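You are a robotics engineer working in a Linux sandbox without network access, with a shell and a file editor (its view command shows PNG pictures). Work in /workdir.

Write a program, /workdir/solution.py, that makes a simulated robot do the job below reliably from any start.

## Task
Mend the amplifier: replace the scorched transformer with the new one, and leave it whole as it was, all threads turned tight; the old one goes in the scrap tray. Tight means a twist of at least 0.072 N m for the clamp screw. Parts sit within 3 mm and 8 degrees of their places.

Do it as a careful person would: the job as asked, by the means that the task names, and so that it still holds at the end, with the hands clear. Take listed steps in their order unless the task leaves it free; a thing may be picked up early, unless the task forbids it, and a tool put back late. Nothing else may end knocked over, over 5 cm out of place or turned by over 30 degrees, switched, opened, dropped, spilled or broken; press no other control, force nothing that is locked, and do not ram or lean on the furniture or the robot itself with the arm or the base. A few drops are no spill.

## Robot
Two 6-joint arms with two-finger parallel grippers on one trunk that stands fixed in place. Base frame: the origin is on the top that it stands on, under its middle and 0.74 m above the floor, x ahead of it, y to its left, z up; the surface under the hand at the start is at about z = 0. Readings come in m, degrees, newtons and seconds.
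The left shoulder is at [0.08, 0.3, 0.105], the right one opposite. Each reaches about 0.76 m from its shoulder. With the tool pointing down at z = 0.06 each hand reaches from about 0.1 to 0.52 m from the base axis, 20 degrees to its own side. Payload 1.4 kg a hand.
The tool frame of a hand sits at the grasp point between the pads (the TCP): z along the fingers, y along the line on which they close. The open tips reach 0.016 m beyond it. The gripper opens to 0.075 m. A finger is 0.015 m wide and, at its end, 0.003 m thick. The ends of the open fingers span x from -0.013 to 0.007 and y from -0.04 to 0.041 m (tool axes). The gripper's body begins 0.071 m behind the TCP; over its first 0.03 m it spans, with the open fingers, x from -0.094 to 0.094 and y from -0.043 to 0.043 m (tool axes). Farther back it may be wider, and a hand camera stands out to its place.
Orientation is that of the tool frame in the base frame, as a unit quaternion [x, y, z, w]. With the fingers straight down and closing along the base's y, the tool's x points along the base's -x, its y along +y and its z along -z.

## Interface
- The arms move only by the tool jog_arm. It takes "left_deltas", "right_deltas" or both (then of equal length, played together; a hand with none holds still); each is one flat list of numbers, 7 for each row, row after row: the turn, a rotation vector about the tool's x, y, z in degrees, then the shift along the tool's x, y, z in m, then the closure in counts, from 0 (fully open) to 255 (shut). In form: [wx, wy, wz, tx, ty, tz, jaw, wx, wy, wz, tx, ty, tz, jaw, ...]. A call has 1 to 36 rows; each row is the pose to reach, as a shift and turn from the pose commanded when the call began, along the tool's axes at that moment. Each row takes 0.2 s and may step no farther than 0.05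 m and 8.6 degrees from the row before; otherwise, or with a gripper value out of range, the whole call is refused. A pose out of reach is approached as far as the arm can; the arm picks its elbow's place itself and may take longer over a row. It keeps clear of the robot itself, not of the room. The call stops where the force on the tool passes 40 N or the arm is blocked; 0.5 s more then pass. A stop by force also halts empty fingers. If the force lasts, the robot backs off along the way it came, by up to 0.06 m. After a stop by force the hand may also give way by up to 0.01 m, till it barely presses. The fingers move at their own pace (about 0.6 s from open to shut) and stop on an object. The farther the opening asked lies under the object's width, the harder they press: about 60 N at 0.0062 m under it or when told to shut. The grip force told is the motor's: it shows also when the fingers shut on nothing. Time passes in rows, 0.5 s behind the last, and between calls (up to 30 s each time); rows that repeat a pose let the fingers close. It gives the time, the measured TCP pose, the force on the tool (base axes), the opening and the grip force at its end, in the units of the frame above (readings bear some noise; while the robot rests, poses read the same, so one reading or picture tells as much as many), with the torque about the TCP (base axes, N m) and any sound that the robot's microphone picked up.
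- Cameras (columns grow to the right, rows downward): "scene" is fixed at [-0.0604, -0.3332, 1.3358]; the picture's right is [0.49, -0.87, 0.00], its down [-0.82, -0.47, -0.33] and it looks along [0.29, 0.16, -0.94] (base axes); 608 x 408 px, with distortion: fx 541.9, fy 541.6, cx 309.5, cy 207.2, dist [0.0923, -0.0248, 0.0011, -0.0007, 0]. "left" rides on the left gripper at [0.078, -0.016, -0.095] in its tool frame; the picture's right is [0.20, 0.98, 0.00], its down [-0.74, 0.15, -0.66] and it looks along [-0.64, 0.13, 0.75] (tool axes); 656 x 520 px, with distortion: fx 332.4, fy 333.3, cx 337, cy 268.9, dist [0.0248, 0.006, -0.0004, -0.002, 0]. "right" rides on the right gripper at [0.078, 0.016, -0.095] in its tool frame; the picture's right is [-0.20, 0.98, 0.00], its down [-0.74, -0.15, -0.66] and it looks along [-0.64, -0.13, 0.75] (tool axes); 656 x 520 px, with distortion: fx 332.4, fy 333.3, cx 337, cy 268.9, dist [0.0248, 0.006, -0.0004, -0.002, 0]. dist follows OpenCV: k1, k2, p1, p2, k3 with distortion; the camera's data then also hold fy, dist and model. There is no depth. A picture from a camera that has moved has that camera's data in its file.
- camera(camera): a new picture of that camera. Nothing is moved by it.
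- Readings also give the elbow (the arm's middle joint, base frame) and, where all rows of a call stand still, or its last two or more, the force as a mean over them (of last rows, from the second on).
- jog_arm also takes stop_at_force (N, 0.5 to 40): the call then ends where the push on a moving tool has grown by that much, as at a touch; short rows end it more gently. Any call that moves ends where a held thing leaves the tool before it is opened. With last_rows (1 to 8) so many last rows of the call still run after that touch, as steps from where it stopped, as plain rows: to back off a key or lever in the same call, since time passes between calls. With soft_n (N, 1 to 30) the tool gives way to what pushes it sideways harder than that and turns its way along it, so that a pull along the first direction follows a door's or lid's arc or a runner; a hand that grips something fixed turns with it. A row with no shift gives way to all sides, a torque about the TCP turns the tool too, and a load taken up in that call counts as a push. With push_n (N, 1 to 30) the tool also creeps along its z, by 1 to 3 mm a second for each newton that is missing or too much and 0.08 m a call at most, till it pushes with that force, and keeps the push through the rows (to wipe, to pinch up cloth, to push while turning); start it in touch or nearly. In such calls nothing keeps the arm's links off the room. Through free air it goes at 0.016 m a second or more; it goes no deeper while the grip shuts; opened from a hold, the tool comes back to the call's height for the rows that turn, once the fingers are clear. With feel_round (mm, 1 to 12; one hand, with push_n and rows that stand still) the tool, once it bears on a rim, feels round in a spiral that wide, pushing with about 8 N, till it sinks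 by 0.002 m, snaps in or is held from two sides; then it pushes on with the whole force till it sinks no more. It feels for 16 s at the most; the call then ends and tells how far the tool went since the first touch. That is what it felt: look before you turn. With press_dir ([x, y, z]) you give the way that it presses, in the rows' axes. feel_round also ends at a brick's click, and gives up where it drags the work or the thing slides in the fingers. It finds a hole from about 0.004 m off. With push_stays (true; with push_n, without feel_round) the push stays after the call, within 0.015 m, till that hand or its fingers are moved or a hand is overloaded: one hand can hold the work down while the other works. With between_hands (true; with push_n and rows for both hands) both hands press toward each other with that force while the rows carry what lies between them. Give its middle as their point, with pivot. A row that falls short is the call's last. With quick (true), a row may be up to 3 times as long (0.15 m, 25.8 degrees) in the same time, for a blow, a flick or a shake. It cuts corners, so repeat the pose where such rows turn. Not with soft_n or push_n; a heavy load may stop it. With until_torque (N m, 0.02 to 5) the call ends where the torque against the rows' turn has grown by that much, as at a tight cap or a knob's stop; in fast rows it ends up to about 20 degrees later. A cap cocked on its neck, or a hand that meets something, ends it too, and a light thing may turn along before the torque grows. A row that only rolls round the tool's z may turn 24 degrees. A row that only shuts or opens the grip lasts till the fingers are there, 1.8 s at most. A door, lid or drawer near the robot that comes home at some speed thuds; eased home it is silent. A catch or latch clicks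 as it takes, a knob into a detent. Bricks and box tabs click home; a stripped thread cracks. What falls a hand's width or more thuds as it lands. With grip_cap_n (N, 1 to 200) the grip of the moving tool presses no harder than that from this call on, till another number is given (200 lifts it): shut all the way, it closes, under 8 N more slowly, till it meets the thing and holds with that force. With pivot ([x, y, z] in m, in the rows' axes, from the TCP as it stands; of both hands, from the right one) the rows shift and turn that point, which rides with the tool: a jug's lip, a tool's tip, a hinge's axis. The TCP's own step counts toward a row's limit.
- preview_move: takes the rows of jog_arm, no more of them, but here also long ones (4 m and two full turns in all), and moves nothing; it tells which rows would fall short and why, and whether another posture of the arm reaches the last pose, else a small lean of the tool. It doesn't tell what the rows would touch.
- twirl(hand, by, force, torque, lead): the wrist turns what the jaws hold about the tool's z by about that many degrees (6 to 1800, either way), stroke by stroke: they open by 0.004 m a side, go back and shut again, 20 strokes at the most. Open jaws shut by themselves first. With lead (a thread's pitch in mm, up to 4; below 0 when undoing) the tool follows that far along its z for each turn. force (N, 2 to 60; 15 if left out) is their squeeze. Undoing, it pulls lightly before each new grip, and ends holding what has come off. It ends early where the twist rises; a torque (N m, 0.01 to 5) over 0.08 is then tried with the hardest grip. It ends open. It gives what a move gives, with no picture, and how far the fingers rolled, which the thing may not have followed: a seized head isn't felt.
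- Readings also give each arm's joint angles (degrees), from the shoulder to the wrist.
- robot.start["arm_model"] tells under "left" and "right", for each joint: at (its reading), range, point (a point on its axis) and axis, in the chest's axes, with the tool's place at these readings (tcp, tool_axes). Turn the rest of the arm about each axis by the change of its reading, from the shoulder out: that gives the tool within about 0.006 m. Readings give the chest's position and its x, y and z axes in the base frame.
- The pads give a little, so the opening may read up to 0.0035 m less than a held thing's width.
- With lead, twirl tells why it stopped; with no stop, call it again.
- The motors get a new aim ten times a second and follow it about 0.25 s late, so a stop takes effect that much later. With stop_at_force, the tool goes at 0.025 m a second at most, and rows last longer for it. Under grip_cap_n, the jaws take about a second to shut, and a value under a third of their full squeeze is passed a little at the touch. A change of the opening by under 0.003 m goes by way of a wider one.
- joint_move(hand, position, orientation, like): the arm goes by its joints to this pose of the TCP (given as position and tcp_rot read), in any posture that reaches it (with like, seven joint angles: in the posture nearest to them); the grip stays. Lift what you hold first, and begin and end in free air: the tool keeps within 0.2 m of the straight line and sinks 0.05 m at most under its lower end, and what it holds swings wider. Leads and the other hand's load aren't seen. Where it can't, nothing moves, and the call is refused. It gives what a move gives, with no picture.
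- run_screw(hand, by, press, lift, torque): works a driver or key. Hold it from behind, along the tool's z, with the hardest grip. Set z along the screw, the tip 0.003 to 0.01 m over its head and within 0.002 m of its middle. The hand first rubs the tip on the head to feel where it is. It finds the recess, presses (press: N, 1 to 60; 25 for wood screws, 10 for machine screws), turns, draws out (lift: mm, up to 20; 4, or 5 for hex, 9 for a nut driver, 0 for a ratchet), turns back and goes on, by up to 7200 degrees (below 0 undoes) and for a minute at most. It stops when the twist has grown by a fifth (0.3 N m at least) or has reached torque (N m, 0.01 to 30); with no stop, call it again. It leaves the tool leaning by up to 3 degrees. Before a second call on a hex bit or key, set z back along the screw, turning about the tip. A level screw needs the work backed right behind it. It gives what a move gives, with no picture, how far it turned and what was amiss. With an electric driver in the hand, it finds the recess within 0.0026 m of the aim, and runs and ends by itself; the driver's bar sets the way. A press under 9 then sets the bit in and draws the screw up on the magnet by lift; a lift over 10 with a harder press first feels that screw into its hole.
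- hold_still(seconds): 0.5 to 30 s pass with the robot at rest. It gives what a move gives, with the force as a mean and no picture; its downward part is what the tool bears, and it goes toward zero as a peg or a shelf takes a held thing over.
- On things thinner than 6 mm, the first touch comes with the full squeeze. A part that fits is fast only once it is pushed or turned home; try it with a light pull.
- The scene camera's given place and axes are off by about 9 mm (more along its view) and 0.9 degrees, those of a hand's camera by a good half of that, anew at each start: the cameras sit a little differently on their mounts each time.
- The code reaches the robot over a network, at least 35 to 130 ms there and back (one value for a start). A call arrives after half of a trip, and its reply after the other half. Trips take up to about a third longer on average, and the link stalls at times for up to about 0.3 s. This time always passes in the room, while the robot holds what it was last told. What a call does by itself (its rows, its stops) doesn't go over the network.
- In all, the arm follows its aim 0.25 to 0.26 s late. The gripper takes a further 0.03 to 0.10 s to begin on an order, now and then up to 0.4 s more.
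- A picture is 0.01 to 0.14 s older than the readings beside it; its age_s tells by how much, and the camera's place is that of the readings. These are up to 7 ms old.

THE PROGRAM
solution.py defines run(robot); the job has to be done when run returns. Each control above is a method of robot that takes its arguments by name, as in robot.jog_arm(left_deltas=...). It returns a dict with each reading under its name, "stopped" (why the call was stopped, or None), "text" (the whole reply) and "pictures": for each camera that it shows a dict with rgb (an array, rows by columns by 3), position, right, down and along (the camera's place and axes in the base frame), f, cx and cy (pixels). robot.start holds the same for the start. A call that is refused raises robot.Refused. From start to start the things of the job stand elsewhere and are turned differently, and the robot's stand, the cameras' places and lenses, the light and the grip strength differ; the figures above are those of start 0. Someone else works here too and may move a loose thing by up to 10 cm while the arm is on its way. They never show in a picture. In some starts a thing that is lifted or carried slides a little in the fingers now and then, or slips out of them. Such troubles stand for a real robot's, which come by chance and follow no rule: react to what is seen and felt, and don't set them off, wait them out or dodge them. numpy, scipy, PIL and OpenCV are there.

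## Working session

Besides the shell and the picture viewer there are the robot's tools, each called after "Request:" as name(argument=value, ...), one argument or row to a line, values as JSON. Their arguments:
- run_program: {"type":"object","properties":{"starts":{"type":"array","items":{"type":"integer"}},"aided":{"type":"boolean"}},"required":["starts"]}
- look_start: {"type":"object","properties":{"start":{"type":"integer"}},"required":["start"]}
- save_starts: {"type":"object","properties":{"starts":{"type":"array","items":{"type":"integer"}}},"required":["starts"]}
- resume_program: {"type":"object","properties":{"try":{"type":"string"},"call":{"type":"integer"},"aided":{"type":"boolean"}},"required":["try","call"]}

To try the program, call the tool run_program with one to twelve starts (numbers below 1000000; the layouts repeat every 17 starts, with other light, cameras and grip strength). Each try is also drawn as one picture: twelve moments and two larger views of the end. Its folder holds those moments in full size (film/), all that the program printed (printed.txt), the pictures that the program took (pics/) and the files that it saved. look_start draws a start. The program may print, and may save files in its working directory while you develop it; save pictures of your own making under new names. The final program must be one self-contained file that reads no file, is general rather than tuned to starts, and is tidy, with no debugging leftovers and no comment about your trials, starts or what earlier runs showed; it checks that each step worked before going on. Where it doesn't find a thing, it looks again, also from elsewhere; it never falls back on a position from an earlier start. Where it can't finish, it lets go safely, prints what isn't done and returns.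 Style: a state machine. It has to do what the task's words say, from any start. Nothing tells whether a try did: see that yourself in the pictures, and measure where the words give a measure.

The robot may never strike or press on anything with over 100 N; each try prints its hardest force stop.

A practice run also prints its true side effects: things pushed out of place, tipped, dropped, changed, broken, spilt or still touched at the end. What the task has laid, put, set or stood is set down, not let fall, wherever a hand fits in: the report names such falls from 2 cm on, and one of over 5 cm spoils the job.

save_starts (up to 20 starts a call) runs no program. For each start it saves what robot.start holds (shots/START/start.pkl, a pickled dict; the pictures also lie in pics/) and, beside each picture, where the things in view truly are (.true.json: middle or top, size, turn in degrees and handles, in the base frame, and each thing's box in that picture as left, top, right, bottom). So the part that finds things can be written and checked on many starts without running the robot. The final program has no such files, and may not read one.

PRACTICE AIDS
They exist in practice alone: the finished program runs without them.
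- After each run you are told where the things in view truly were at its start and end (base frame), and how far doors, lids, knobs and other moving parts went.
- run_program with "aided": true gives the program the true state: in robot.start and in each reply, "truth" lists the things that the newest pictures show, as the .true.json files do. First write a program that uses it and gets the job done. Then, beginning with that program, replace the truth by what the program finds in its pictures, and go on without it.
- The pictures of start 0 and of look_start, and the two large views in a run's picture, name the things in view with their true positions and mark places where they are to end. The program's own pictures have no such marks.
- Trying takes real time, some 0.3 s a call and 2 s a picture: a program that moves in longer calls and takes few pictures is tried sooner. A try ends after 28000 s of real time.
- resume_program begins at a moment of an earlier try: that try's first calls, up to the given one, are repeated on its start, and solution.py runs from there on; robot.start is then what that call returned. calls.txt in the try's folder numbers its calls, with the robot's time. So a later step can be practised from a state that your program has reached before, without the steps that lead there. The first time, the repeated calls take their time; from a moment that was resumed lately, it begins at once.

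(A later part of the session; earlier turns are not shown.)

```bash
cd /workdir && cat shapes.py things.py
```

```text
# --------------------------------------------------------------------------- what things look like

TO_BRIGHTER = edge_cue((2.2, 2.2, 2.2))
TO_BLUE = edge_cue((-3.3, 0, 3.3))
BRASS_TO_MAT = edge_cue((-10, 10, 0), by_colour=True)
BOARD_TO_BRASS = edge_cue((5, -5, 0))
FROM_STEEL = edge_cue((0, 0, -3.3), (0, 4, -4))
FROM_RED = edge_cue((-5, 5, 0), by_colour=True)
FROM_PLUG = edge_cue((3, 3, 0), (2, 2, -4))
FROM_SCORCHED = edge_cue((3, 3, 0), (4, -4, 0))

# A finger's silhouette in the hand camera: from the far edge round the tip to the back.
# Tool axes, with y counted outward from the gripping face.
FINGER_CORNERS = MM * np.array([
    [[-43.68, 2.08, -27.22], [-5.83, -0.26, 14.29], [5.5, 0.17, 15.56],
     [6.6, 2.67, 15.64], [6.37, 7.63, -11.23], [6.43, 18.51, -37.44]],
    [[-44.06, 1.39, -26.9], [-9.03, -0.7, 11.86], [4.72, -0.34, 16.66],
     [6.15, 2.22, 16.18], [6.27, 7.12, -11.57], [6.15, 18.12, -37.65]]])
FINGER_ROOT = MM * np.array([[-72, 0, -52], [-72, 32, -52], [8, 26, -52], [8, 0, -52]])
PALM = MM * np.array([[x, y, z] for x in (-90, 8) for y in (-70, 70) for z in (-62, -100)])
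CAMERA_BODY = MM * np.array([[x, y, -72] for x in range(55, 106, 10) for y in range(-10, 41, 10)])
TIP = 17.1 * MM

# The amplifier's frame: origin on the bench under the post, x toward the socket, y toward the wall.
DECK = 22 * MM
DISC_TOP = 60 * MM
AMPLIFIER_BOXES = MM * np.array([[[-95, -77, 0], [165, 93, 22]], [[-95, 85, 0], [165, 96, 62]],
                                 [[90, -25, 0], [150, 66, 60]]])

# A transformer's frame: origin in the middle of its underside, x toward its plug.
PLUG = np.array([[26, -9.7, 13.3], [46.6, 9.7, 21.0]])

# The tray's frame: origin on the bench under its middle.
TRAY = np.array([[-75.0, -100.0, 0.0], [75.0, 100.0, 30.0]])
TRAY_FLOOR = 4 * MM


def finger_corners(opening, corners=FINGER_CORNERS):
    return [finger * [1, side, 1] + [0, side * opening / 2, 0] for finger, side in zip(corners, (-1, 1))]


def finger_outline(eye, opening):
    outline = Outline(eye)
    for corners in finger_corners(opening):
        for a, b, count in zip(corners, corners[1:], (24, 6, 2, 14, 20)):
            across = np.cross(b - a, a - eye)
            outward = across * np.sign(across @ (a - corners.mean(0)))
            outline.line(a + 0.1 * (b - a), b - 0.1 * (b - a), outward, TO_BRIGHTER, count)
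    return outline


def amplifier_outline(eye):
    outline = Outline(eye / MM)
    x, y = outline.eye[:2]
    if x > -90:
        outline.line([-93.1, -72, 20.7], [-93.1, 86, 20.7], [-1, 0, 1], BRASS_TO_MAT, 40, 1.76)
    if x < 160:
        outline.line([163.1, -72, 20.7], [163.1, 86, 20.7], [1, 0, 1], BRASS_TO_MAT, 40, 1.76)
    if y > -72:
        outline.line([-90, -75.2, 20.7], [160, -75.2, 20.7], [0, -1, 1], BRASS_TO_MAT, 60, 1.76)
    if y < 80:
        outline.line([-90, 91.4, 61.6], [160, 91.4, 61.6], [0, 1, 1], BRASS_TO_MAT, 60, 1.54)
        outline.line([-93.5, 91.4, 28], [-93.5, 91.4, 58], [-1, 0, 0], BRASS_TO_MAT, 8, 1.54)
        outline.line([163.5, 91.4, 28], [163.5, 91.4, 58], [1, 0, 0], BRASS_TO_MAT, 8, 1.54)
    for a, b, outward, count in (([70, -60], [70, 76], [-1, 0], 40), ([155, -60], [155, 76], [1, 0], 40),
                                 ([72, -62], [153, -62], [0, -1], 26), ([72, 78], [153, 78], [0, 1], 26)):
        height = 22.8 if (outline.eye[:2] - a) @ outward > 0 else 26.1
        outline.line([*a, height], [*b, height], [*outward, 0], BOARD_TO_BRASS, count)
    for centre, radius, count in (([103, 53, 58.8], 9.4, 20), ([135, 53, 58.8], 9.4, 20),
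                                  ([137, 8, 40.6], 4.6, 12), ([137, -12, 40.6], 4.6, 12)):
        outline.circle(centre, radius, TO_BLUE, count)
    return outline.scaled(MM)


def box_edges(low, high):
    """Each edge of a box: its ends and the normals of the two faces that meet there."""
    for along in range(3):
        for signs in ((-1, -1), (-1, 1), (1, -1), (1, 1)):
            normals = np.delete(np.eye(3), along, 0) * np.array(signs)[:, None]
            middle = (low + high) / 2 + normals.sum(0) * (high - low) / 2
            half = np.eye(3)[along] * (high - low) / 2
            yield middle - half, middle + half, normals


def tray_outline(eye):
    outline = Outline(eye / MM)
    for a, b, normals in box_edges(*TRAY):
        if a[2] == b[2] and np.prod(normals @ (outline.eye - a)) < 0:
            outline.line(a + 0.06 * (b - a), b - 0.06 * (b - a), normals.sum(0), FROM_RED, 36)
    return outline.scaled(MM)


def transformer_outline(eye, scorched):
    outline = Outline(eye / MM)
    eye, cue, radius = outline.eye, FROM_SCORCHED if scorched else FROM_RED, 29.2
    toward_eye = unit(eye * [1, 1, 0])
    for height, rounding, side in ((23.2, 6.8, 1), (5, 5, -1)):
        outline.circle([0, 0, height], radius - rounding, cue, 72, rounding,
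                       lambda spokes: side * (radius - spokes @ eye) * (eye[2] - height) > 0)
    for side in (-1, 1):
        spoke = rot(UP * side * np.arccos(min(1, radius / np.hypot(*eye[:2])))) @ toward_eye
        outline.line(radius * spoke + 5 * UP, radius * spoke + 23 * UP, spoke, cue, 6)
    if not scorched:
        outline.circle([0, 0, 29], 12.8, TO_BRIGHTER, 30, keep=lambda spokes: spokes @ toward_eye > -0.1)
    ring_rows = len(outline.rows)
    for a, b, normals in box_edges(*PLUG):
        grazing = 0.3 * (normals[:, 2] == 0) * (a[2] == b[2])
        if np.prod(normals @ unit(eye - (a + b) / 2) - grazing) < 0:
            outline.line(a, b, normals.sum(0), FROM_PLUG, int(np.linalg.norm(b - a) / 1.7), 1.2)
    points = outline.rows[:, None, :3]
    sight = points + unit(eye - points) * np.arange(0, 70, 1.5)[:, None]
    in_plug = ((sight > PLUG[0] - 3) & (sight < PLUG[1] + 3)).all(2)
    in_ring = np.hypot(np.maximum(np.hypot(sight[..., 0], sight[..., 1]) - 22, 0),
                       np.maximum(np.abs(sight[..., 2] - 14) - 9, 0)) < 8.5
    outline.rows = outline.rows[~np.vstack([in_plug[:ring_rows], in_ring[ring_rows:]]).any(1)]
    return outline.scaled(MM)


def disc_outline(eye):
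    """The clamp disc, whose frame has its origin in the middle of its top."""
    outline = Outline(eye / MM)
    outline.circle([0, 0, 0], 23.75, FROM_STEEL, 64)
    return outline.scaled(MM)


def cylinder(radius, low, high):
    angles = np.arange(16) * np.pi / 8
    return MM * np.array([[radius * np.cos(a), radius * np.sin(a), z] for a in angles for z in (low, high)])


# --------------------------------------------------------------------------- finding things

# Colours, as lower and upper bounds on log(red / green), log(blue / green) and log(green).
BRASS = (-0.08, -1.5, 3.8), (0.28, -0.4, 9)
BOARD_GREEN = (-1.5, -1.5, 0), (-0.3, -0.33, 9)
BLUE = (-2.0, 0.15, 0), (-0.15, 2.0, 9)
ORANGE = (0.42, -2.5, 0), (1.3, -0.55, 9)
RED = (0.3, -0.55, 0), (2.5, 0.25, 9)
BLACK = (-0.1, -0.45, 0), (0.7, 0.3, 4.45)
GREY = (-0.09, -0.22, 0), (0.24, 0.15, 9)
STEEL = (-0.1, -0.3, 4.5), (0.25, 0.15, 9)

CELL = 4 * MM
BENCH = np.stack(np.meshgrid(np.arange(0.04, 0.62, CELL), np.arange(-0.78, 0.4, CELL), [0.0]), -1)[:, :, 0]


def likeness(picture, colour, points):
    """How much of a colour, from 0 to 1, the picture shows at each point of a grid in space."""
    points = picture.camera.inv(points)
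    pixels = picture.project(points)
    red, green, blue = np.moveaxis(np.log(picture.sample(pixels) + 5), -1, 0)
    values = np.dstack([red - green, blue - green, green])
    amount = np.clip(0.5 + np.minimum(values - colour[0], colour[1] - values).min(2) / 0.15, 0, 1)
    return amount * picture.shows(pixels) * (points[..., 2] > 0.02)


class Patch:
    """A level patch of one colour on a thing: a rectangle with rounded corners, in millimetres."""

    def __init__(self, colour, centre, half_sides=(0, 0), rounding=0):
        self.colour, self.centre, self.half_sides, self.rounding = colour, np.array(centre), half_sides, rounding

    def kernel(self, yaw):
        """Weights that reward the colour on the patch and punish it in a band around."""
        reach = int((np.hypot(*(np.abs(self.centre[:2]) + self.half_sides)) + self.rounding + 16) * MM / CELL)
        steps = np.arange(-reach, reach + 1) * CELL / MM
        points = np.dstack(np.meshgrid(steps, steps)) @ rot(yaw * UP)[:2, :2] - self.centre[:2]
        distance = np.linalg.norm(np.maximum(np.abs(points) - self.half_sides, 0), axis=2) - self.rounding
        inside, band = distance <= 0, (distance > 3) & (distance < 16)
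        return inside / inside.sum() - band / band.sum()


class Thing:
    """Something on the bench. `place` is where it is believed to be, or None while that is not known."""

    SPREAD = ENOUGH = None

    def __init__(self, name, outline, patches, rest_height=0.0):
        self.name, self.outline, self.patches, self.rest_height = name, outline, patches, rest_height
        self.place = None

    def fit(self, picture, guess, reaches=(8, 5, 3, 3), start=None):
        return Fit([(picture, picture.camera)], self.outline, guess, self.SPREAD, reaches, start)

    def is_good(self, fit):
        return fit.hits >= self.ENOUGH[0] and fit.share >= self.ENOUGH[1] and fit.pose.p[2] > -0.02

    def fits_near(self, picture, guess):
        return [self.fit(picture, guess, (24, 16, 12, 8, 5, 3, 3))]

    def track(self, picture):
        """Fit it near its believed place."""
        if self.place is None:
            return None
        fit = self.fit(picture, self.place)
        fits = [fit] if fit.share > 0.85 else [fit, *self.fits_near(picture, self.place)]
        return max(filter(self.is_good, fits), key=lambda fit: fit.hits, default=None)

    def search(self, picture):
        """Fit it anywhere on the bench, trying the places where its colours show."""
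        views = [likeness(picture, patch.colour, BENCH + (self.rest_height + patch.centre[2] * MM) * UP)
                 for patch in self.patches]
        yaws = np.arange(0, 360, 8) * DEG
        scores = np.array([np.mean([cv2.filter2D(view, -1, patch.kernel(yaw), borderType=cv2.BORDER_CONSTANT)
                                    for view, patch in zip(views, self.patches)], 0) for yaw in yaws])
        fits = []
        for _ in range(3):
            best, row, column = np.unravel_index(scores.argmax(), scores.shape)
            if scores[best, row, column] < 0.1:
                break
            fits += self.fits_near(picture, level(BENCH[row, column] + self.rest_height * UP, yaws[best]))
            scores[:, np.linalg.norm(BENCH - BENCH[row, column], axis=2) < 0.04] = 0
        return max(filter(self.is_good, fits), key=lambda fit: fit.hits, default=None)


class Part(Thing):
    """A thing that the hand takes."""

    width = squeeze = grasp_height = top = headings = best_heading = hull = None

    def grasps(self, best_lean):
        """Poses of the hand in the part's frame, each with how awkward it is."""
        return [(hand_down(self.grasp_height * UP, heading * DEG, lean * DEG),
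                 0.1 * abs(wrap((heading - self.best_heading) * DEG)) + 0.01 * abs(lean - best_lean))
                for heading in self.headings for lean in (0, 7, 14, 21)]


class Transformer(Part):
    SPREAD = np.r_[np.full(3, 0.01), 6 * DEG, 6 * DEG, 15 * DEG]
    ENOUGH = 40, 0.65
    width, squeeze, grasp_height, top = 57.6 * MM, 40, 24 * MM, 30 * MM
    headings, best_heading = [*range(135, 226, 15), *range(-30, 31, 10)], 165
    hull = np.vstack([cylinder(29, 0, 30), MM * np.array([[47, y, z] for y in (-10, 10) for z in (5, 22)])])

    def __init__(self, name, scorched):
        patches = [Patch(BLACK if scorched else ORANGE, (0, 0, 20), rounding=29), Patch(GREY, (39, 0, 18), (7, 9))]
        super().__init__(name, partial(transformer_outline, scorched=scorched), patches, 9 * MM)

    def fits_near(self, picture, guess):
        """The ring is fitted first; then the plug is tried wherever something grey stands out from it."""
        ring = self.fit(picture, guess, (30, 20, 12, 8, 5)).pose
        turns = [ring @ level((0, 0, 0), turn * DEG) for turn in range(0, 360, 2)]
        top = MM * np.mgrid[34:47:3, -8:9:2, 21:22].reshape(3, -1).T
        beside = MM * np.mgrid[34:47:3, -14:15:28, 21:22].reshape(3, -1).T
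        score = (likeness(picture, GREY, np.array([turn(top) for turn in turns])).mean(1)
                 - 0.5 * likeness(picture, GREY, np.array([turn(beside) for turn in turns])).mean(1))
        tries = [self.fit(picture, turns[best], (3, 3)) for best in np.argsort(-score)[:18]]
        return [self.fit(picture, max(tries, key=lambda fit: fit.hits).pose, (4, 3, 3))]


class Disc(Part):
    SPREAD = spread(0.01, 2 * DEG)
    ENOUGH = 20, 0.45
    width, squeeze, grasp_height, top = 47 * MM, 25, TIP - 7 * MM, 8 * MM
    headings, best_heading = range(0, 360, 15), 135
    hull = cylinder(24, -14, 4)

    def __init__(self):
        super().__init__("clamp disc", disc_outline, [Patch(STEEL, (0, 0, 0), rounding=23)], 30 * MM)


class Amplifier(Thing):
    SPREAD = spread(0.02, 3 * DEG)
    ENOUGH = 45, 0.6

    def __init__(self):
        super().__init__("amplifier", amplifier_outline, [
            Patch(BRASS, (35, 8, 22), (130, 85)), Patch(BOARD_GREEN, (112, 8, 25), (42, 70)),
            Patch(BLUE, (119, 53, 55), (16, 0), 10)])


class Tray(Thing):
    SPREAD = np.r_[0.03, 0.03, 0.003, 1.5 * DEG, 1.5 * DEG, 10 * DEG]
    ENOUGH = 50, 0.78

    def __init__(self):
        super().__init__("scrap tray", tray_outline, [Patch(RED, (0, 0, 18), TRAY[1, :2])])

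    def fits_near(self, picture, guess):
        """With part of it out of view, its long and short sides are easily mixed up."""
        tray = self.fit(picture, guess, (30, 20, 12, 8, 5, 3, 3))
        offset = (TRAY[1, 1] - TRAY[1, 0]) * MM
        others = [tray.pose @ level((x, y, 0), 90 * DEG) for x in (-offset, offset) for y in (-offset, offset)]
        return [tray] + [self.fit(picture, level(other.p * [1, 1, 0], other.yaw), (30, 20, 12, 8, 5, 3, 3))
                         for other in others]
```

```bash
cd /workdir && cat arm.py
```

```text
# --------------------------------------------------------------------------- the arm

FULL_OPENING = 0.075
SHUT = 255
PLAY = np.array([0.12, 0.02, 0.02, 0.04, 0.04, 0.04]) * DEG
SAG = np.array([0.0, -0.8, 0.8, -3.9, -3.0, 0.0]) * DEG
FINGERS_FROM_TCP = Pose(MM * np.array([0.4, 0.55, -2.5]))


class Trouble(Exception):
    """A step cannot go on as planned."""


def jaw_for(opening):
    return float(np.clip(SHUT * (1 - opening / FULL_OPENING), 0, SHUT))


class Arm:
    """The working arm, with a running estimate of where its fingers truly are.

    The joints' readings are off by unknown amounts. A Kalman filter learns these from pictures of the
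    amplifier. Its state: six joint offsets, six numbers of slack that fade as the arm moves on, and
    the amplifier's x, y and yaw.
    """

    SLACK = spread(0.7 * MM, 0.15 * DEG)

    def __init__(self, robot, hand):
        self.robot, self.hand = robot, hand
        self.kinematics = Kinematics(robot.start, hand)
        self.state = np.zeros(15)
        self.doubt = np.diag(np.r_[np.array([0.4, 0.7, 0.7, 1.5, 2.5, 3.0]) * DEG, self.SLACK, 1, 1, 1] ** 2)
        self.jaw, self.held_width, self.q, self.play = 0.0, 0.0, None, np.zeros(6)
        self.note(robot.start)
        self.mount = self.read.inv @ Picture(robot.start["pictures"][hand]).camera

    def note(self, reply):
        """Take in the readings of a reply."""
        self.read = Pose(reply[self.hand + "_position"], Rotation.from_quat(reply[self.hand + "_tcp_rot"]).as_matrix())
        self.opening = reply[self.hand + "_width"]
        self.twist = reply[self.hand + "_torque"][2]
        q = self.kinematics.nearest(self.read, np.radians(reply[self.hand + "_joint angles"])[self.kinematics.joints])[0]
        if self.q is not None:
            self.play = np.clip(self.play - (q - self.q), -PLAY, PLAY)
            kept = np.ones(15)
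            kept[6:12] = 0.95 * np.exp(-np.abs(q - self.q).max() / (25 * DEG))
            self.state *= kept
            self.doubt = self.doubt * np.outer(kept, kept)
            self.doubt[6:12, 6:12] += np.diag((1 - kept[6:12] ** 2) * self.SLACK ** 2)
        self.q = q
        return reply

    def _sag(self, q):
        return SAG * self.kinematics.forward(q, True)[1][2]

    def _true(self, state):
        q = self.q + state[:6] + self.play
        return (self.kinematics.forward(q + self._sag(q)) @ FINGERS_FROM_TCP).nudged(state[6:12])

    @property
    def pose(self):
        """Where the fingers are believed to be."""
        return self._true(self.state)

    @property
    def gauge(self):
        """Where the amplifier is believed to be."""
        return level([*self.state[12:14], 0], self.state[14])

    def joints_for(self, goal):
        """The joint readings at which the fingers would truly be at this pose; None if there are none."""
        q = self.kinematics.inverse(goal.nudged(-self.state[6:12]) @ FINGERS_FROM_TCP.inv)
        if q is None:
            return None
        q -= self.state[:6] + self._sag(q)
        return q - np.clip(self.play - (q - self.q), -PLAY, PLAY)

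    def reading_for(self, goal):
        q = self.joints_for(goal)
        if q is None:
            raise Trouble("a pose is out of the arm's reach")
        return self.kinematics.forward(q)

    def room(self, goal):
        return self.kinematics.room(self.joints_for(goal))

    def within_reach(self, goal):
        """This pose, with the fingers swung outward as far as the arm needs to reach it."""
        outward = rot(self.kinematics.bearing(goal.p) * UP) @ [0, -1, 0]
        for tilt in np.arange(0, 37, 3) * DEG:
            tilted = Pose(goal.p, rot(outward * tilt) @ goal.R)
            if self.room(tilted) > 2 * DEG:
                return tilted
        raise Trouble("a pose is out of the arm's reach")

    def play_rows(self, aims, **options):
        """Run through these poses, given as the readings to reach."""
        for first in range(0, len(aims), 36):
            rows = []
            for aim in aims[first:first + 36]:
                step = self.read.inv @ aim
                rows += [*np.degrees(rotvec(step.R)), *step.p, self.jaw]
            reply = self.note(self.robot.jog_arm(**{self.hand + "_deltas": [float(v) for v in rows]}, **options))
            if self.opening < self.held_width - 8 * MM:
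                self.held_width = 0.0
                raise Trouble("the load has slipped out of the fingers")
            if reply["stopped"]:
                break

    def move(self, goal, pace=0.02, rests=0, **options):
        """Go straight to a pose, by `pace` metres a row."""
        step = self.reading_for(goal).minus(self.read)
        count = int(max(np.linalg.norm(step[:3]) / pace, np.linalg.norm(step[3:]) / (7 * DEG))) + 1
        shares = [*np.arange(1, count + 1) / count, *[1] * rests]
        self.play_rows([self.read.nudged(step * share) for share in shares], **options)

    def swing(self, goal):
        """Go to a pose by the joints, which keeps every row within their ranges."""
        q = self.joints_for(self.within_reach(goal))
        fine = [self.kinematics.forward(self.q + share * (q - self.q)) for share in np.linspace(0, 1, 11)]
        steps = np.array([b.minus(a) for a, b in zip(fine, fine[1:])])
        count = int(10 * max(np.linalg.norm(steps[:, :3], axis=1).max() / 0.03,
                             np.linalg.norm(steps[:, 3:], axis=1).max() / (7 * DEG))) + 1
        shares = np.arange(1, count + 1) / count
        self.play_rows([self.kinematics.forward(self.q + share * (q - self.q)) for share in shares])

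    def follow(self, goals, **options):
        """Run through these poses of the fingers, one to a row."""
        self.play_rows([self.reading_for(goal) for goal in goals], **options)

    def open(self, opening):
        self.jaw, self.held_width = jaw_for(opening), 0.0
        self.play_rows([self.read])

    def shut(self, force, width):
        """Shut the fingers, and tell whether they then hold something of this width."""
        self.jaw = SHUT
        self.play_rows([self.read], grip_cap_n=force)
        self.held_width = width if abs(self.opening - width) < 3.5 * MM else 0.0
        return self.held_width > 0

    def feel_round(self, radius, push):
        """Press the load down and move it in a spiral until it sinks."""
        self.play_rows([self.read] * 2, feel_round=radius / MM, push_n=push, press_dir=(-self.pose.R[2]).tolist())

    def take_picture(self):
        """A picture from the hand's camera, with the camera's believed pose."""
        picture = Picture(self.robot.camera(camera=self.hand)["pictures"][self.hand])
        picture.camera = self.pose @ self.mount
        return picture

    def hide_fingers(self, picture):
        to_camera = self.mount.inv
        for corners, root in zip(finger_corners(self.opening), finger_corners(self.opening, [FINGER_ROOT] * 2)):
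            picture.hide(to_camera(corners[:5]))
            picture.hide(to_camera(np.vstack([corners[[0, 4, 5]], root])))
        picture.hide(to_camera(PALM))

    def find_mount(self, pictures):
        """Measure how the camera sits on the hand from the outline of the open fingers."""
        picture, to_camera = pictures[0], self.mount.inv
        rows = finger_outline(self.mount.p, self.opening).rows
        pixels = picture.project(to_camera(rows[:, :3]))
        normals = unit(picture.project(to_camera(rows[:, :3] + 1e-4 * rows[:, 6:9])) - pixels)
        grid = MM * np.mgrid[-15:16, -15:16, -24:25:3].reshape(3, -1).T
        pixels = picture.project(to_camera(rows[:, :3]) + grid[:, None])
        score = 0
        for picture in pictures:
            shade = np.log(cv2.GaussianBlur(picture.smooth.mean(2), (0, 0), 1.5) + 10)
            rise = picture.sample(pixels + 2 * normals, shade) - picture.sample(pixels - 2 * normals, shade)
            score = score + np.clip(rise, -0.15, 0.15).sum(1)
        fit = Fit([(picture, self.mount) for picture in pictures], lambda eye: finger_outline(eye, self.opening),
                  Pose(), spread(0.03, 0.15 * DEG), (6, 4, 3, 3), Pose(self.mount.R @ grid[score.argmax()]))
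        if fit.share > 0.7:
            self.mount = fit.pose.inv @ self.mount
        return fit.share > 0.7

    def learn(self, picture, fit):
        """Update the filter with a fit of the amplifier in a picture just taken."""
        seen = picture.camera.inv @ fit.pose
        noise = np.linalg.inv(fit.information + np.eye(6)) + np.diag(spread(0.1 * MM, 0.03 * DEG) ** 2)

        def surprise(state):
            return (self._true(state) @ self.mount @ seen).minus(level([*state[12:14], 0], state[14]))

        if np.linalg.norm(surprise(self.state)[:2]) > 0.04 or abs(surprise(self.state)[5]) > 12 * DEG:
            self.state[12:] = *fit.pose.p[:2], fit.pose.yaw
            self.doubt[12:, 12:] += np.eye(3)
        miss = surprise(self.state)
        H = np.array([surprise(self.state + 1e-5 * axis) - miss for axis in np.eye(15)]).T * 1e5
        if miss @ np.linalg.solve(H @ self.doubt @ H.T + noise, miss) > 60:
            self.doubt[6:, 6:] += np.diag(np.r_[4 * self.SLACK, 0.01, 0.01, 3 * DEG] ** 2)
        expected = H @ self.doubt @ H.T + noise
        gain = self.doubt @ H.T @ np.linalg.inv(expected)
        self.state -= gain @ miss
        self.doubt -= gain @ expected @ gain.T
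        picture.camera = self.pose @ self.mount
```

```bash
cd /workdir && cat job.py
```

```text
# --------------------------------------------------------------------------- the job

CRUISE = 0.102
GENTLE = 15
PARKED_DISC = level(MM * np.array([-62, -42, 36]))
HEAD_WIDTH = 7.6 * MM
HEAD_OPENING = 18 * MM
LEAD = 0.8 * MM
HALF_STROKE = 90 * DEG
STROKES_TO_UNDO = 11
TIGHT = 0.072
TRIES_PER_STEP = 4

# Where to look from: the hand's distance and bearing from the shoulder, and how far it is turned aside.
LOOKOUTS = [(distance, bearing * DEG, turn * DEG) for turn in (0, 70, -70)
            for distance, bearing in ((0.21, 15), (0.35, 56), (0.26, -25), (0.21, 55), (0.33, 15), (0.35, -20))]


class State(Enum):
    SURVEY = "find the parts"
    LOOSEN = "undo the clamp screw"
    LIFT_DISC = "lift the clamp disc off"
    PARK_DISC = "lay the clamp disc aside"
    LIFT_OLD = "lift the scorched transformer out"
    SCRAP_OLD = "lay the scorched transformer in the scrap tray"
    LIFT_NEW = "pick up the new transformer"
    SEAT_NEW = "plug the new transformer in"
    RETAKE_DISC = "pick the clamp disc up again"
    SEAT_DISC = "put the clamp disc back"
    TIGHTEN = "turn the clamp screw tight"
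    DONE = "done"


class Job:
    """The state machine. Each state is a method that checks its own result and names the next state."""

    def __init__(self, robot):
        self.robot, self.arm = robot, Arm(robot, "right")
        self.amplifier, self.tray, self.disc = Amplifier(), Tray(), Disc()
        self.old, self.new = Transformer("scorched transformer", True), Transformer("new transformer", False)
        self.part, self.in_hand, self.taken_from = None, None, None
        self.tip = TIP
        self.strokes_to_go = STROKES_TO_UNDO
        self.setbacks = dict.fromkeys(State, 0)

    def run(self, state=State.SURVEY):
        while state is not State.DONE:
            try:
                state = getattr(self, state.name.lower())()
            except (Trouble, self.robot.Refused) as trouble:
                print(f"While trying to {state.value}: {trouble}.")
                self.setbacks[state] += 1
                if self.setbacks[state] >= TRIES_PER_STEP:
                    break
        self.withdraw()
        left = list(State)[list(State).index(state):-1]
        print("Not done: " + "; ".join(step.value for step in left) + "." if left else "The amplifier is mended.")

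    # ---- states

    def survey(self):
        self.clear_left_hand()
        if not self.arm.find_mount([Picture(self.robot.start["pictures"]["right"])]):
            self.arm.swing(self.lookout(*LOOKOUTS[0]))
            if not self.arm.find_mount([self.arm.take_picture()]):
                raise Trouble("the fingers don't show in the hand's camera")
        self.find(self.amplifier, self.tray, self.new)
        for height, turn in ((0.13, -30), (0.12, 35), (0.10, 0)):
            self.arm.swing(self.over_post(height, turn * DEG))
            self.see(self.amplifier)
        self.disc.place, self.old.place = self.disc_seat(), self.ring_seat()
        self.see(self.disc)
        self.touch_disc()
        return State.LOOSEN

    def loosen(self):
        self.come_over_screw()
        while self.strokes_to_go > 0:
            self.stroke(1)
            self.strokes_to_go -= 1
        self.arm.move(self.arm.pose.raised(0.02))
        return State.LIFT_DISC

    def lift_disc(self):
        if self.held is not self.disc:
            self.take(self.disc, self.amplifier.place @ PARKED_DISC)
            self.arm.move(self.arm.pose.raised(14 * MM), pace=3 * MM, stop_at_force=GENTLE)
            self.see(self.amplifier)
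            if self.taken_from.p[2] > DISC_TOP - 5 * MM and self.disc.place.p[2] < DISC_TOP + 8 * MM:
                self.arm.move(self.hand_for(self.disc_seat()))
                self.let_go()
                self.setbacks[State.LOOSEN] += 1
                if self.setbacks[State.LOOSEN] >= TRIES_PER_STEP:
                    raise Trouble("the screw still holds the disc")
                self.strokes_to_go = 3
                return State.LOOSEN
        return State.PARK_DISC

    def park_disc(self):
        if self.held is not self.disc:
            return State.LIFT_DISC
        self.set_down(lambda: self.amplifier.place @ PARKED_DISC)
        return State.LIFT_OLD

    def lift_old(self):
        if self.held is not self.old:
            self.find(self.old)
            if self.in_tray(self.old.place):
                return State.LIFT_NEW
            self.take(self.old, lean=21)
        self.arm.move(self.arm.pose.raised(0.035), pace=5 * MM)
        return State.SCRAP_OLD

    def scrap_old(self):
        if self.held is not self.old:
            return State.LIFT_OLD
        self.find(self.tray)
        spot = self.choose_tray_spot()
        self.set_down(lambda: self.tray.place @ spot, self.tray)
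        return State.LIFT_NEW if self.in_tray(self.old.place) else State.LIFT_OLD

    def lift_new(self):
        if self.held is not self.new:
            self.find(self.new)
            if self.is_seated(self.new.place, self.ring_seat()):
                return State.RETAKE_DISC
            if self.choose_grasp(self.new, self.ring_seat()) is None:
                self.turn_round(self.new)
            self.take(self.new, self.ring_seat())
        self.arm.move(self.arm.pose.raised(0.035), pace=5 * MM)
        return State.SEAT_NEW

    def seat_new(self):
        if self.held is not self.new:
            return State.LIFT_NEW
        self.insert(self.ring_seat, (32 * MM, 12 * MM))
        if not self.is_seated(self.new.place, self.ring_seat()):
            raise Trouble("the transformer doesn't sit right")
        return State.RETAKE_DISC

    def retake_disc(self):
        if self.held is not self.disc:
            self.take(self.disc, self.disc_seat())
        self.arm.move(self.arm.pose.raised(0.02), pace=5 * MM)
        return State.SEAT_DISC

    def seat_disc(self):
        if self.held is not self.disc:
            return State.RETAKE_DISC
        self.insert(self.disc_seat, (17 * MM, 9 * MM))
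        if not self.is_seated(self.disc.place, self.disc_seat()):
            raise Trouble("the disc doesn't sit right")
        return State.TIGHTEN

    def tighten(self):
        self.come_over_screw()
        twists = []
        while len(twists) < 2 * STROKES_TO_UNDO:
            twists.append(self.stroke(-1))
            if len(twists) > 6 and min(twists[-2:]) > np.median(twists[:5]) + TIGHT:
                self.arm.move(self.arm.pose.raised(0.02))
                self.see(self.amplifier, self.disc)
                if not self.is_seated(self.disc.place, self.disc_seat()):
                    raise Trouble("the disc doesn't sit right")
                return State.DONE
        raise Trouble("the screw doesn't come tight")

    # ---- places

    def ring_seat(self):
        return self.amplifier.place.raised(DECK)

    def disc_seat(self):
        return self.amplifier.place.raised(DISC_TOP)

    def over_post(self, height, turn=0.0):
        post = self.amplifier.place.p
        return hand_down(post + height * UP, self.arm.kinematics.bearing(post) + turn)

    def lookout(self, distance, bearing, turn=0.0):
        shoulder = self.arm.kinematics.points[0] * [1, 1, 0]
        return hand_down(shoulder + rot(bearing * UP) @ [distance, 0, 0.15], bearing + turn)

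    def is_seated(self, place, seat):
        miss = place.minus(seat)
        return np.linalg.norm(miss[:3]) < 3 * MM and np.linalg.norm(miss[3:]) < 8 * DEG

    def in_tray(self, place):
        points = (self.tray.place.inv @ place)(self.old.hull)
        return (np.abs(points[:, :2]) < TRAY[1, :2] * MM).all() and points[:, 2].min() < TRAY_FLOOR + 8 * MM

    # ---- looking

    @property
    def held(self):
        return self.part if self.arm.held_width else None

    def look(self, *wanted):
        """Take a picture and bring the beliefs up to date. Gives those wanted things that it doesn't show."""
        picture = self.arm.take_picture()
        if self.held:
            fit = self.held.fit(picture, self.arm.pose @ self.in_hand)
            if fit.share < 0.7:
                fit = max(fit, *self.held.fits_near(picture, fit.pose), key=lambda fit: fit.hits)
            if self.held.is_good(fit):
                self.in_hand = self.arm.pose.inv @ fit.pose
            picture.hide((self.arm.mount.inv @ self.in_hand)(self.held.hull))
        self.arm.hide_fingers(picture)
        missing = []
        for thing in dict.fromkeys([self.amplifier, *wanted]):
            fit = thing.track(picture) or (thing.search(picture) if thing in wanted else None)
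            if fit and thing is self.amplifier:
                self.arm.learn(picture, fit)
                thing.place = self.arm.gauge
            elif fit:
                thing.place = fit.pose
            elif thing in wanted:
                missing.append(thing)
        if self.held:
            self.held.place = self.arm.pose @ self.in_hand
        return missing

    def see(self, *things):
        """Look at things that should be in view and should not have moved."""
        before = [thing.place for thing in things]
        for thing in self.look(*things):
            raise Trouble(f"the {thing.name} is not to be seen")
        for thing, place in zip(things, before):
            if np.linalg.norm(thing.place.p - place.p) > 0.025:
                raise Trouble(f"the {thing.name} has moved")

    def find(self, *things):
        """Look for things from over their believed places, and then from all over the bench."""
        lookouts = []
        for place in [thing.place for thing in things if thing.place is not None]:
            distance = np.linalg.norm((place.p - self.arm.kinematics.points[0])[:2])
            lookouts.append((np.clip(distance - 0.05, 0.18, 0.4), self.arm.kinematics.bearing(place.p)))
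        for lookout in lookouts + LOOKOUTS:
            self.travel(self.lookout(*lookout) if not self.held else self.carried(self.lookout(*lookout)))
            things = self.look(*things)
            if not things:
                return
        raise Trouble(f"the {things[0].name} is nowhere to be seen")

    # ---- planning

    def comfort(self, hand):
        """1 where the hand has ample room at this pose, within its joints' ranges and from the amplifier."""
        fingers = np.array(finger_corners(FULL_OPENING))
        edges = np.linspace(fingers[:, 1:], fingers[:, :-1], 6).reshape(-1, 3)
        points = (self.amplifier.place.inv @ hand)(np.vstack([edges, CAMERA_BODY]))
        gap = min(np.maximum(low - points, points - high).max(1).min() for low, high in AMPLIFIER_BOXES)
        return min(1, gap / (5 * MM), self.arm.room(hand) / (10 * DEG), self.arm.room(hand.raised(0.035)) / (5 * DEG))

    def choose_grasp(self, part, goal=None, lean=0):
        """The grasp that best suits both the part's place and its goal; None if none will do."""
        choices = []
        for grasp, awkwardness in part.grasps(lean):
            comfort = min(self.comfort(place @ grasp) for place in (part.place, goal or part.place))
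            if comfort > 0.2:
                choices.append((comfort - awkwardness, grasp))
        return max(choices, key=lambda choice: choice[0])[1] if choices else None

    def choose_tray_spot(self):
        """Where in the tray the held transformer is to lie, in the tray's frame."""
        choices = []
        for x, y, yaw in np.mgrid[-30:31:15, -56:57:14, 0:360:20].reshape(3, -1).T:
            spot = level([x * MM, y * MM, TRAY_FLOOR], yaw * DEG)
            tips = (spot @ self.in_hand.inv)(np.vstack([finger[1:5] for finger in finger_corners(FULL_OPENING)]))
            margin = (TRAY[1, :2] * MM - np.abs(np.vstack([spot(self.old.hull), tips])[:, :2])).min()
            if margin > 10 * MM:
                choices.append((self.comfort(self.hand_for(self.tray.place @ spot)) + 10 * min(margin, 0.025), spot))
        worth, spot = max(choices, key=lambda choice: choice[0])
        if worth < 0.2:
            raise Trouble("the tray is out of reach")
        return spot

    # ---- moving

    def hand_for(self, place):
        """The hand's pose that has the held part at this place."""
        return place @ self.in_hand.inv

    def carried(self, hand):
        """This pose of the hand, leant so that the held part is level."""
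        return Pose(hand.p, self.hand_for(level(hand.p, (hand @ self.in_hand).yaw)).R)

    def travel(self, goal):
        """Go, high enough to clear everything, to over this pose."""
        here = self.arm.pose
        if here.p[2] < CRUISE - 8 * MM:
            self.arm.move(self.arm.within_reach(here.raised(CRUISE - here.p[2])))
        self.arm.swing(goal.raised(max(0, CRUISE - goal.p[2])))

    def settle(self, goal, tolerance, *watched, tries=4):
        """Bring the hand to a pose that is worked out anew from each picture."""
        for _ in range(tries):
            self.arm.move(goal(), pace=8 * MM, rests=1, stop_at_force=GENTLE)
            self.see(*watched)
            miss = goal().minus(self.arm.pose)
            if (np.abs(miss[:3]) < tolerance).all() and np.linalg.norm(miss[3:]) < 2.5 * DEG:
                return
        if (np.abs(miss[:3]) > 2.5 * np.array(tolerance)).any():
            raise Trouble("the hand doesn't get where it should")

    def take(self, part, goal=None, lean=0):
        grasp = self.choose_grasp(part, goal, lean)
        if grasp is None:
            self.find(part)
            raise Trouble(f"there is no way to take the {part.name}")
        hover = part.top - part.grasp_height + TIP + 10 * MM
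        self.travel(part.place @ grasp)
        self.arm.open(min(FULL_OPENING, part.width + 16 * MM))
        if self.look(part):
            self.find(part)
            raise Trouble(f"the {part.name} was not where it had been")
        if self.comfort(part.place @ grasp) <= 0 or np.linalg.norm((part.place @ grasp).minus(self.arm.pose)[:2]) > 0.025:
            raise Trouble(f"the {part.name} has moved")
        self.settle(lambda: part.place.raised(hover) @ grasp, 3 * MM, part)
        self.settle(lambda: part.place @ grasp, 2 * MM, part)
        self.part, self.in_hand, self.taken_from = part, self.arm.pose.inv @ part.place, part.place
        if not self.arm.shut(part.squeeze, part.width):
            self.let_go()
            raise Trouble(f"the fingers missed the {part.name}")
        self.look()

    def let_go(self):
        self.arm.open(min(FULL_OPENING, self.part.width + 12 * MM))
        self.arm.move(self.arm.pose.raised(self.part.top - self.part.grasp_height + TIP + 15 * MM), pace=0.01)

    def set_down(self, place, *watched):
        part = self.held
        self.travel(self.hand_for(place()))
        self.see(*watched)
        self.settle(lambda: self.hand_for(place().raised(0.033 if watched else 0.02)), 4 * MM, *watched)
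        self.settle(lambda: self.hand_for(place().raised(-1.5 * MM)), 3 * MM, tries=2)
        self.let_go()
        self.see(part)

    def turn_round(self, part):
        """Set a transformer down again, turned so that one grasp suits both it and its seat."""
        for turn in (60, -60, 100, -100):
            turned = level(part.place.p, part.place.yaw + turn * DEG)
            if self.choose_grasp(part, turned):
                self.take(part, turned)
                self.set_down(lambda: turned)
                return

    def insert(self, seat, heights):
        """Lower the held part onto the post, lined up anew at each of these heights, and press it home."""
        part = self.held
        self.travel(self.hand_for(seat()))
        self.see(self.amplifier)
        for height in heights:
            self.settle(lambda: self.hand_for(seat().raised(height)), (0.7 * MM, 0.7 * MM, 2 * MM), self.amplifier)
        self.arm.move(self.hand_for(seat().raised(-2 * MM)), pace=2 * MM, rests=2, stop_at_force=GENTLE)
        self.see(self.amplifier)
        if part.place.p[2] > seat().p[2] + 2 * MM:
            self.arm.feel_round(4 * MM, 12)
            self.see(self.amplifier)
        if part.place.p[2] > seat().p[2] + 2.5 * MM:
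            self.arm.move(self.hand_for(seat().raised(heights[0])), pace=5 * MM)
            raise Trouble(f"the {part.name} doesn't go in")
        self.let_go()
        self.see(self.amplifier, part)

    def clear_left_hand(self):
        """Draw the idle hand back and aside, away from the tray."""
        turn = Rotation.from_quat(self.robot.start["left_tcp_rot"]).as_matrix()
        shift = turn.T @ [-0.06, 0.12, 0.02]
        self.robot.jog_arm(left_deltas=[float(v) for k in range(1, 7) for v in (0, 0, 0, *shift * k / 6, 0)])

    def withdraw(self):
        """Put back whatever is still held, and take the hand away."""
        try:
            if self.held:
                self.set_down(lambda: self.taken_from)
        except (Trouble, self.robot.Refused):
            self.let_go()
        self.arm.open(FULL_OPENING if self.arm.pose.p[2] > CRUISE else self.arm.opening + 10 * MM)
        self.travel(self.lookout(0.25, 0))

    # ---- the screw

    def at_screw(self, gap, turn=0.0):
        """The hand's pose with its tips this far over the disc."""
        return self.over_post(DISC_TOP + self.tip + gap, turn)

    def touch_disc(self):
        """Rest the tips on the disc, to learn how far they reach."""
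        self.arm.open(0.03)
        self.settle(lambda: self.at_screw(8 * MM), 1 * MM, self.amplifier)
        self.arm.move(self.at_screw(-4 * MM), pace=2 * MM, rests=2, stop_at_force=GENTLE)
        self.see(self.amplifier)
        reach = self.arm.pose.p[2] - DISC_TOP
        self.arm.move(self.at_screw(10 * MM))
        if abs(reach - TIP) > 3 * MM:
            raise Trouble("the disc is not at the height at which it was seen")
        self.tip = reach

    def come_over_screw(self):
        if np.linalg.norm(self.at_screw(0).minus(self.arm.pose)[:2]) > 0.01:
            self.travel(self.at_screw(0))
            if self.look(self.amplifier):
                self.find(self.amplifier)
                self.travel(self.at_screw(0))
        self.arm.open(HEAD_OPENING)
        self.settle(lambda: self.at_screw(12 * MM), 2 * MM, self.amplifier)

    def stroke(self, way):
        """Give the screw half a turn: way 1 undoes it, -1 does it up. Gives the twist felt at the end."""
        gap, start = 0.8 * MM, -way * HALF_STROKE
        turned = wrap(np.arctan2(-self.arm.pose.R[0, 1], self.arm.pose.R[1, 1])
                      - self.arm.kinematics.bearing(self.amplifier.place.p))
        height = max(gap + 1 * MM, self.arm.pose.p[2] - self.at_screw(0).p[2])
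        self.arm.follow([self.at_screw(height, turn) for turn in np.linspace(turned, start, 10)[1:]], quick=True)
        self.see(self.amplifier)
        self.settle(lambda: self.at_screw(gap, start), (1.5 * MM, 1.5 * MM, 0.6 * MM), self.amplifier)
        if not self.arm.shut(20 if way > 0 and self.strokes_to_go < STROKES_TO_UNDO - 1 else 52, HEAD_WIDTH):
            self.arm.open(HEAD_OPENING)
            raise Trouble("the fingers missed the screw's head")
        self.arm.follow([self.at_screw(gap + way * LEAD / 2 * share, start * (1 - 2 * share))
                         for share in np.arange(1, 25) / 24])
        twist = -way * self.arm.twist
        self.arm.open(HEAD_OPENING)
        return twist


def run(robot):
    Job(robot).run()
```

```bash
cd /workdir && cat devlib.py dv.py sec mk; ls runs | tail -20
```

```text
import pickle, os, json, time, sys, traceback
np.set_printoptions(precision=1, suppress=True, linewidth=220)
LOGF = open('log.txt', 'w')
def log(*a): print(*a, file=LOGF, flush=True)
SC = np.array([1e3]*3+[57.296]*3)
def P6(p): return None if p is None else np.r_[p.p*1e3, p.tilt/DEG, p.yaw/DEG]
class Spy:
    def __init__(self, robot, calls=0):
        self.r, self.calls, self.start, self.Refused, self.truth = robot, calls, robot.start, robot.Refused, None
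    def __getattr__(self, name):
        def f(**kw):
            self.calls += 1
            try: r = getattr(self.r, name)(**kw)
            except self.Refused as e:
                log(self.calls, 'REFUSED', e); raise
            self.truth = r.get('truth', self.truth); self.last = r
            if name != 'camera':
                d = kw.get('right_deltas', [0]*7); o = {k: v for k, v in kw.items() if 'deltas' not in k and k != 'press_dir'}
                log(f"  {self.calls} t{r['time_s']:.0f} rows {len(d)//7} {o or ''} F", np.array(r.get('right_mean force', r['right_ft_force'])), 'Tz', r['right_torque'][2], 'w', round(r['right_width']*1e3,1), r['right_gripper_force'], r['stopped'] or '')
            return r
        return f
def pack(v):
    if isinstance(v, Pose): return ('P', v.p, v.R)
    if isinstance(v, Thing): return ('T', v.name)
    return ('V', v)
NAMES = ('amplifier', 'tray', 'disc', 'old', 'new')
def dump(job, name):
    d = dict(calls=job.robot.calls, arm={k: pack(getattr(job.arm, k)) for k in ('state','doubt','jaw','held_width','q','play','mount')},
             job={k: pack(v) for k, v in job.__dict__.items() if k not in NAMES + ('robot', 'arm', 'setbacks')}, places={k: pack(getattr(job, k).place) for k in NAMES},
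             start={k: v for k, v in job.robot.start.items()})
    pickle.dump(d, open(name, 'wb'))
def undump(robot, path):
    d = pickle.load(open(path, 'rb')); spy = Spy(robot, d['calls']); spy.start = d['start']; job = Job(spy)
    un = lambda v: Pose(v[1], v[2]) if v[0] == 'P' else [getattr(job, k) for k in NAMES if getattr(job, k).name == v[1]][0] if v[0] == 'T' else v[1]
    for k, v in d['arm'].items(): setattr(job.arm, k, un(v))
    for k, v in d['job'].items(): setattr(job, k, un(v))
    for k, v in d['places'].items(): getattr(job, k).place = un(v)
    job.arm.note(spy.hold_still(seconds=.5)); return job
def wrapm(cls, name, after):
    inner = getattr(cls, name)
    def f(self, *a, **k):
        r = inner(self, *a, **k); after(self, r, *a); return r
    setattr(cls, name, f)
def wrap_state(st):
    inner = getattr(Job, st.name.lower())
    def f(self):
        log('==', st.name, 'call', self.robot.calls, time.strftime('%H:%M:%S')); dump(self, f'job_{self.robot.calls}.pkl')
        if STOP_AT == st.name: return State.DONE
        try: return inner(self)
        except Trouble as e:
            log('!! TROUBLE', e, [f'{x.name}:{x.lineno}' for x in traceback.extract_tb(e.__traceback__)][1:]); raise
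    setattr(Job, st.name.lower(), f)
STOP_AT = None
for st in list(State)[:-1]: wrap_state(st)
NOTES, PICS = [], []
wrapm(Arm, 'take_picture', lambda s, r: PICS.append(r))
wrapm(Thing, 'track', lambda s, r, p: s.place is not None and NOTES.append(f"{s.name[:3]} {r.hits}/{r.shown} {r.pose.minus(s.place)*SC}" if r else s.name[:3]+' -'))
wrapm(Thing, 'search', lambda s, r, p: NOTES.append(f"SEARCH {s.name[:3]} " + (f"{r.hits}/{r.shown} {P6(r.pose)}" if r else '-')))
wrapm(Arm, 'find_mount', lambda s, r, p: log('mount', r, s.mount.p*1e3))
wrapm(Job, 'choose_grasp', lambda s, r, *a: log('grasp', r and (round(np.degrees(np.arctan2(-r.R[0,1], r.R[1,1]))), round(180-r.tilt/DEG))))
wrapm(Job, 'choose_tray_spot', lambda s, r: log('spot', P6(r), round(s.comfort(s.hand_for(s.tray.place@r)),2)))
wrapm(Job, 'touch_disc', lambda s, r: log('TIP', round(s.tip*1e3,2), 'offsets', s.arm.state[:6]/DEG))
wrapm(Job, 'stroke', lambda s, r, w: log('STROKE', w, r, [(t['centre'][2], t['yaw']) for t in (s.robot.truth or []) if 'screw' in t['name'] and 'clamp' in t['name']]))
def after_look(s, r, *wanted):
    p = PICS.pop(); A = s.amplifier.place or Pose()
    text = f" L{s.robot.calls} tip {(A.inv@s.arm.pose)([0,0,s.tip])*1e3} " + ' | '.join(NOTES); NOTES.clear()
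    if s.held:
        f = s.held.fit(Picture(s.robot.last['pictures']['right']).with_camera(p.camera), s.held.place, (3,))
        text += f" HELD {f.hits}/{f.shown} in {s.in_hand.p*1e3} at {P6(A.inv@s.held.place)}"
    for th in ([s.held] if s.held else []) + [w for w in wanted if isinstance(w, Part)]:
        for t in s.robot.truth or []:
            if t['name'] == th.name: text += f" TRUE {np.array(t['centre'])*1e3} {t['tilt']} {t['yaw']}"
    log(text)
    pickle.dump(dict(focus=p.focus, centre=p.centre, dist=p.dist, hidden=cv2.imencode('.png', p.hidden)[1], cam=(p.camera.p,p.camera.R), hand=(s.arm.pose.p,s.arm.pose.R), chassis=(A.p,A.R), opening=s.arm.opening,
        places={k: pack(getattr(s, k).place) for k in NAMES}, held=s.held and s.held.name, truth=s.robot.truth, call=s.robot.calls), open(f'k{s.robot.calls:03d}.pkl','wb'))
def with_camera(self, c): self.camera = c; return self
Picture.with_camera = with_camera
wrapm(Job, 'look', after_look)
def run(robot):
    Job(Spy(robot)).run()
import pickle, glob, os, sys
exec(open('/workdir/core.py').read()); exec(open('/workdir/shapes.py').read()); exec(open('/workdir/things.py').read())
from mont import montage
np.set_printoptions(precision=2, suppress=True, linewidth=200)
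SC = np.array([1e3]*3+[57.296]*3)
def kload(f):
    d=pickle.load(open(f,'rb')); p=Picture.__new__(Picture)
    p.rgb=d['rgb'] if 'rgb' in d else cv2.imread(f[:-4]+'.png')[::-1,::-1,::-1].copy()
    p.smooth=cv2.GaussianBlur(p.rgb.astype(np.float32),(0,0),.8); p.size=np.array(p.rgb.shape[1::-1])
    p.focus,p.centre,p.dist,p.hidden=d['focus'],d['centre'],d['dist'],d['hidden']; p.camera=Pose(*d['cam']); p.hand=Pose(*d['hand']); p.chassis=Pose(*d['chassis']); p.opening=d['opening']; p.name=os.path.basename(f)[:-4]
    return p
def draw(pic,items,s=2.,box=None):
    im=(255*(pic.rgb[:,:,::-1]/255.)**.75).astype(np.uint8)
    im=cv2.resize(im,None,fx=s,fy=s,interpolation=cv2.INTER_CUBIC)
    cs,_=cv2.findContours(pic.hidden,cv2.RETR_LIST,1); cv2.drawContours(im,[(c*s).astype(int) for c in cs],-1,(0,255,255),1)
    for shp,pose in items:
        pose=pic.camera.inv@pose
        rows=shp(pose.inv.p).rows; hit,n,ok,seen=find_edges(pic,rows,pose,3)
        uv=pic.project(pose(rows[:,:3])); ok&=np.linalg.norm(hit-uv,axis=1)<1.2
        for p,o,z in zip(uv,ok,seen):
            if z: cv2.circle(im,tuple(int(round(v*16)) for v in (p+.5)*s-.5),20,(255,0,255) if o else (255,255,0),-1,cv2.LINE_AA,4)
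    im=im[::-1,::-1]
    if box: im=im[int(box[1]*s):int(box[3]*s),int(box[0]*s):int(box[2]*s)]
    return im.copy()
def dims_ba(pics,poses,make,G,free,free_pose=True,it=6,reach=(5,4,3,3,3,3),prior=3.):
    G=dict(G); poses=list(poses)
    for k in range(it):
        sh=make(G)
        if free_pose: poses=[Fit([(p,p.camera)],sh,q,spread(.02,20*DEG),(reach[k],3)).pose for p,q in zip(pics,poses)]
        A=np.eye(len(free))/prior**2; b=np.zeros(len(free)); tot=[]
        for p,q in zip(pics,poses):
            rel=p.camera.inv@q; eye=rel.inv.p; rows=sh(eye).rows
            hit,n,ok,seen=find_edges(p,rows,rel,reach[k])
            if ok.sum()<8: continue
            m,Jp=Fit._misses([(p,p.camera.inv,rows[ok,:3],hit[ok],n[ok])],q); w=1/(1+(m/1.)**2)**2
            Jd=[]
            for f in free:
                r2=make({**G,f:G[f]+1e-5})(eye).rows
                Jd.append((Fit._misses([(p,p.camera.inv,r2[ok,:3],hit[ok],n[ok])],q)[0]-m)*1e5 if len(r2)==len(rows) else 0*m)
            Jd=np.array(Jd).T
            if free_pose:
                P=Jp@np.linalg.solve(Jp.T@(Jp*w[:,None])+np.eye(6),(Jp*w[:,None]).T); Jd=Jd-P@Jd; m=m-P@m
            A+=Jd.T@(Jd*w[:,None]); b+=Jd.T@(w*m); tot+=list(m)
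        d=-np.linalg.solve(A,b)
        for f,v in zip(free,d): G[f]+=v
        print(k,len(tot),'med',np.median(np.abs(tot)).round(3))
    print({f:(round(G[f],2),round(s,2)) for f,s in zip(free,np.sqrt(np.diag(np.linalg.inv(A))))})
    return G,poses
import json
def truth(n):
    T={}
    for c in ('scene','right','left'):
        d=json.load(open(f'/workdir/shots/{n}/pics/000_{c}.true.json'))
        for t in (d if isinstance(d,list) else d['things']): T.setdefault(t['name'],t)
    return T
def layout(n):
    T={}
    for k in range(n%17,51,17):
        for a,b in truth(k).items(): T.setdefault(a,b)
    return T
def true_poses(n):
    T=layout(n); c=T['amplifier chassis']; C=level([*c['centre'][:2],0],c['yaw']*DEG)@level([-.035,-.008,0])
    t=T.get('new transformer'); N=level(np.array(t['centre'])-.015*UP,t['yaw']*DEG)@level([-.0095,0,0]) if t else None
    t=T['scrap tray']; return C,N,level([*t['centre'][:2],0],t['yaw']*DEG),T
def rload(run, call):
    d=pickle.load(open(f'/workdir/runs/{run}/k{call:03d}.pkl','rb')); cs=calls(run); f=sorted(glob.glob(f'/workdir/runs/{run}/pics/*_right.png'))[-len(cs):][cs.index(call)][:-4]
    p=Picture.__new__(Picture); p.rgb=cv2.imread(f+'.png')[:,:,::-1].copy(); p.json=json.load(open(f+'.json'))
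    p.smooth=cv2.GaussianBlur(p.rgb.astype(np.float32),(0,0),.8); p.size=np.array(p.rgb.shape[1::-1])
    p.focus,p.centre,p.dist,p.hidden=d['focus'],d['centre'],d['dist'],cv2.imdecode(d['hidden'],0); p.camera=Pose(*d['cam']); p.hand=Pose(*d['hand']); p.chassis=Pose(*d['chassis']); p.opening=d['opening']; p.name=f'{run}:{call}'
    p.places={k:Pose(v[1],v[2]) if v[0]=='P' else None for k,v in d['places'].items()}; p.held=d['held']; p.truth={t['name']:t for t in d['truth'] or []}
    return p
def calls(run): return sorted(int(os.path.basename(f)[1:-4]) for f in glob.glob(f'/workdir/runs/{run}/k*.pkl'))
TH=dict(amplifier=Amplifier(),tray=Tray(),disc=Disc(),old=Transformer('o',True),new=Transformer('n',False))
def show(run, cs, names=('amplifier','tray','disc','old','new'), cols=3, s=.7, box=None):
    ims=[]
    for c in cs:
        p=rload(run,c); ims.append(draw(p,[(TH[k].outline,p.places[k]) for k in names if p.places[k] is not None],s if s>1 else 1.,box))
    montage(ims,cols,'/workdir/view/a.png',min(s,1),[str(c) for c in cs])
#!/bin/sh
# usage: sec run_dir FROM_STATE TO_STATE
awk -v a="== $2" -v b="== $3" 'index($0,a)==1{p=1} index($0,b)==1&&p{exit} p' runs/$1/log.txt | sed "s/{'stop_at_force': 15}/s15/; s/  */ /g; s/\[ /[/g; s/ \]/]/g; s/-0\. /0 /g; s/ 0\. / 0 /g" | cut -c1-${4:-260}
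cat core.py shapes.py things.py arm.py job.py devlib.py exp.py > solution.py
006_start11
007_start11
008_start11
009_start11
010_start11
011_start11
012_start11
013_start11
014_start11
015_start1
015_start4
015_start9
016_start1
016_start4
016_start9
017_start1
018_start1
019_start1
020_start1
021_start1
```

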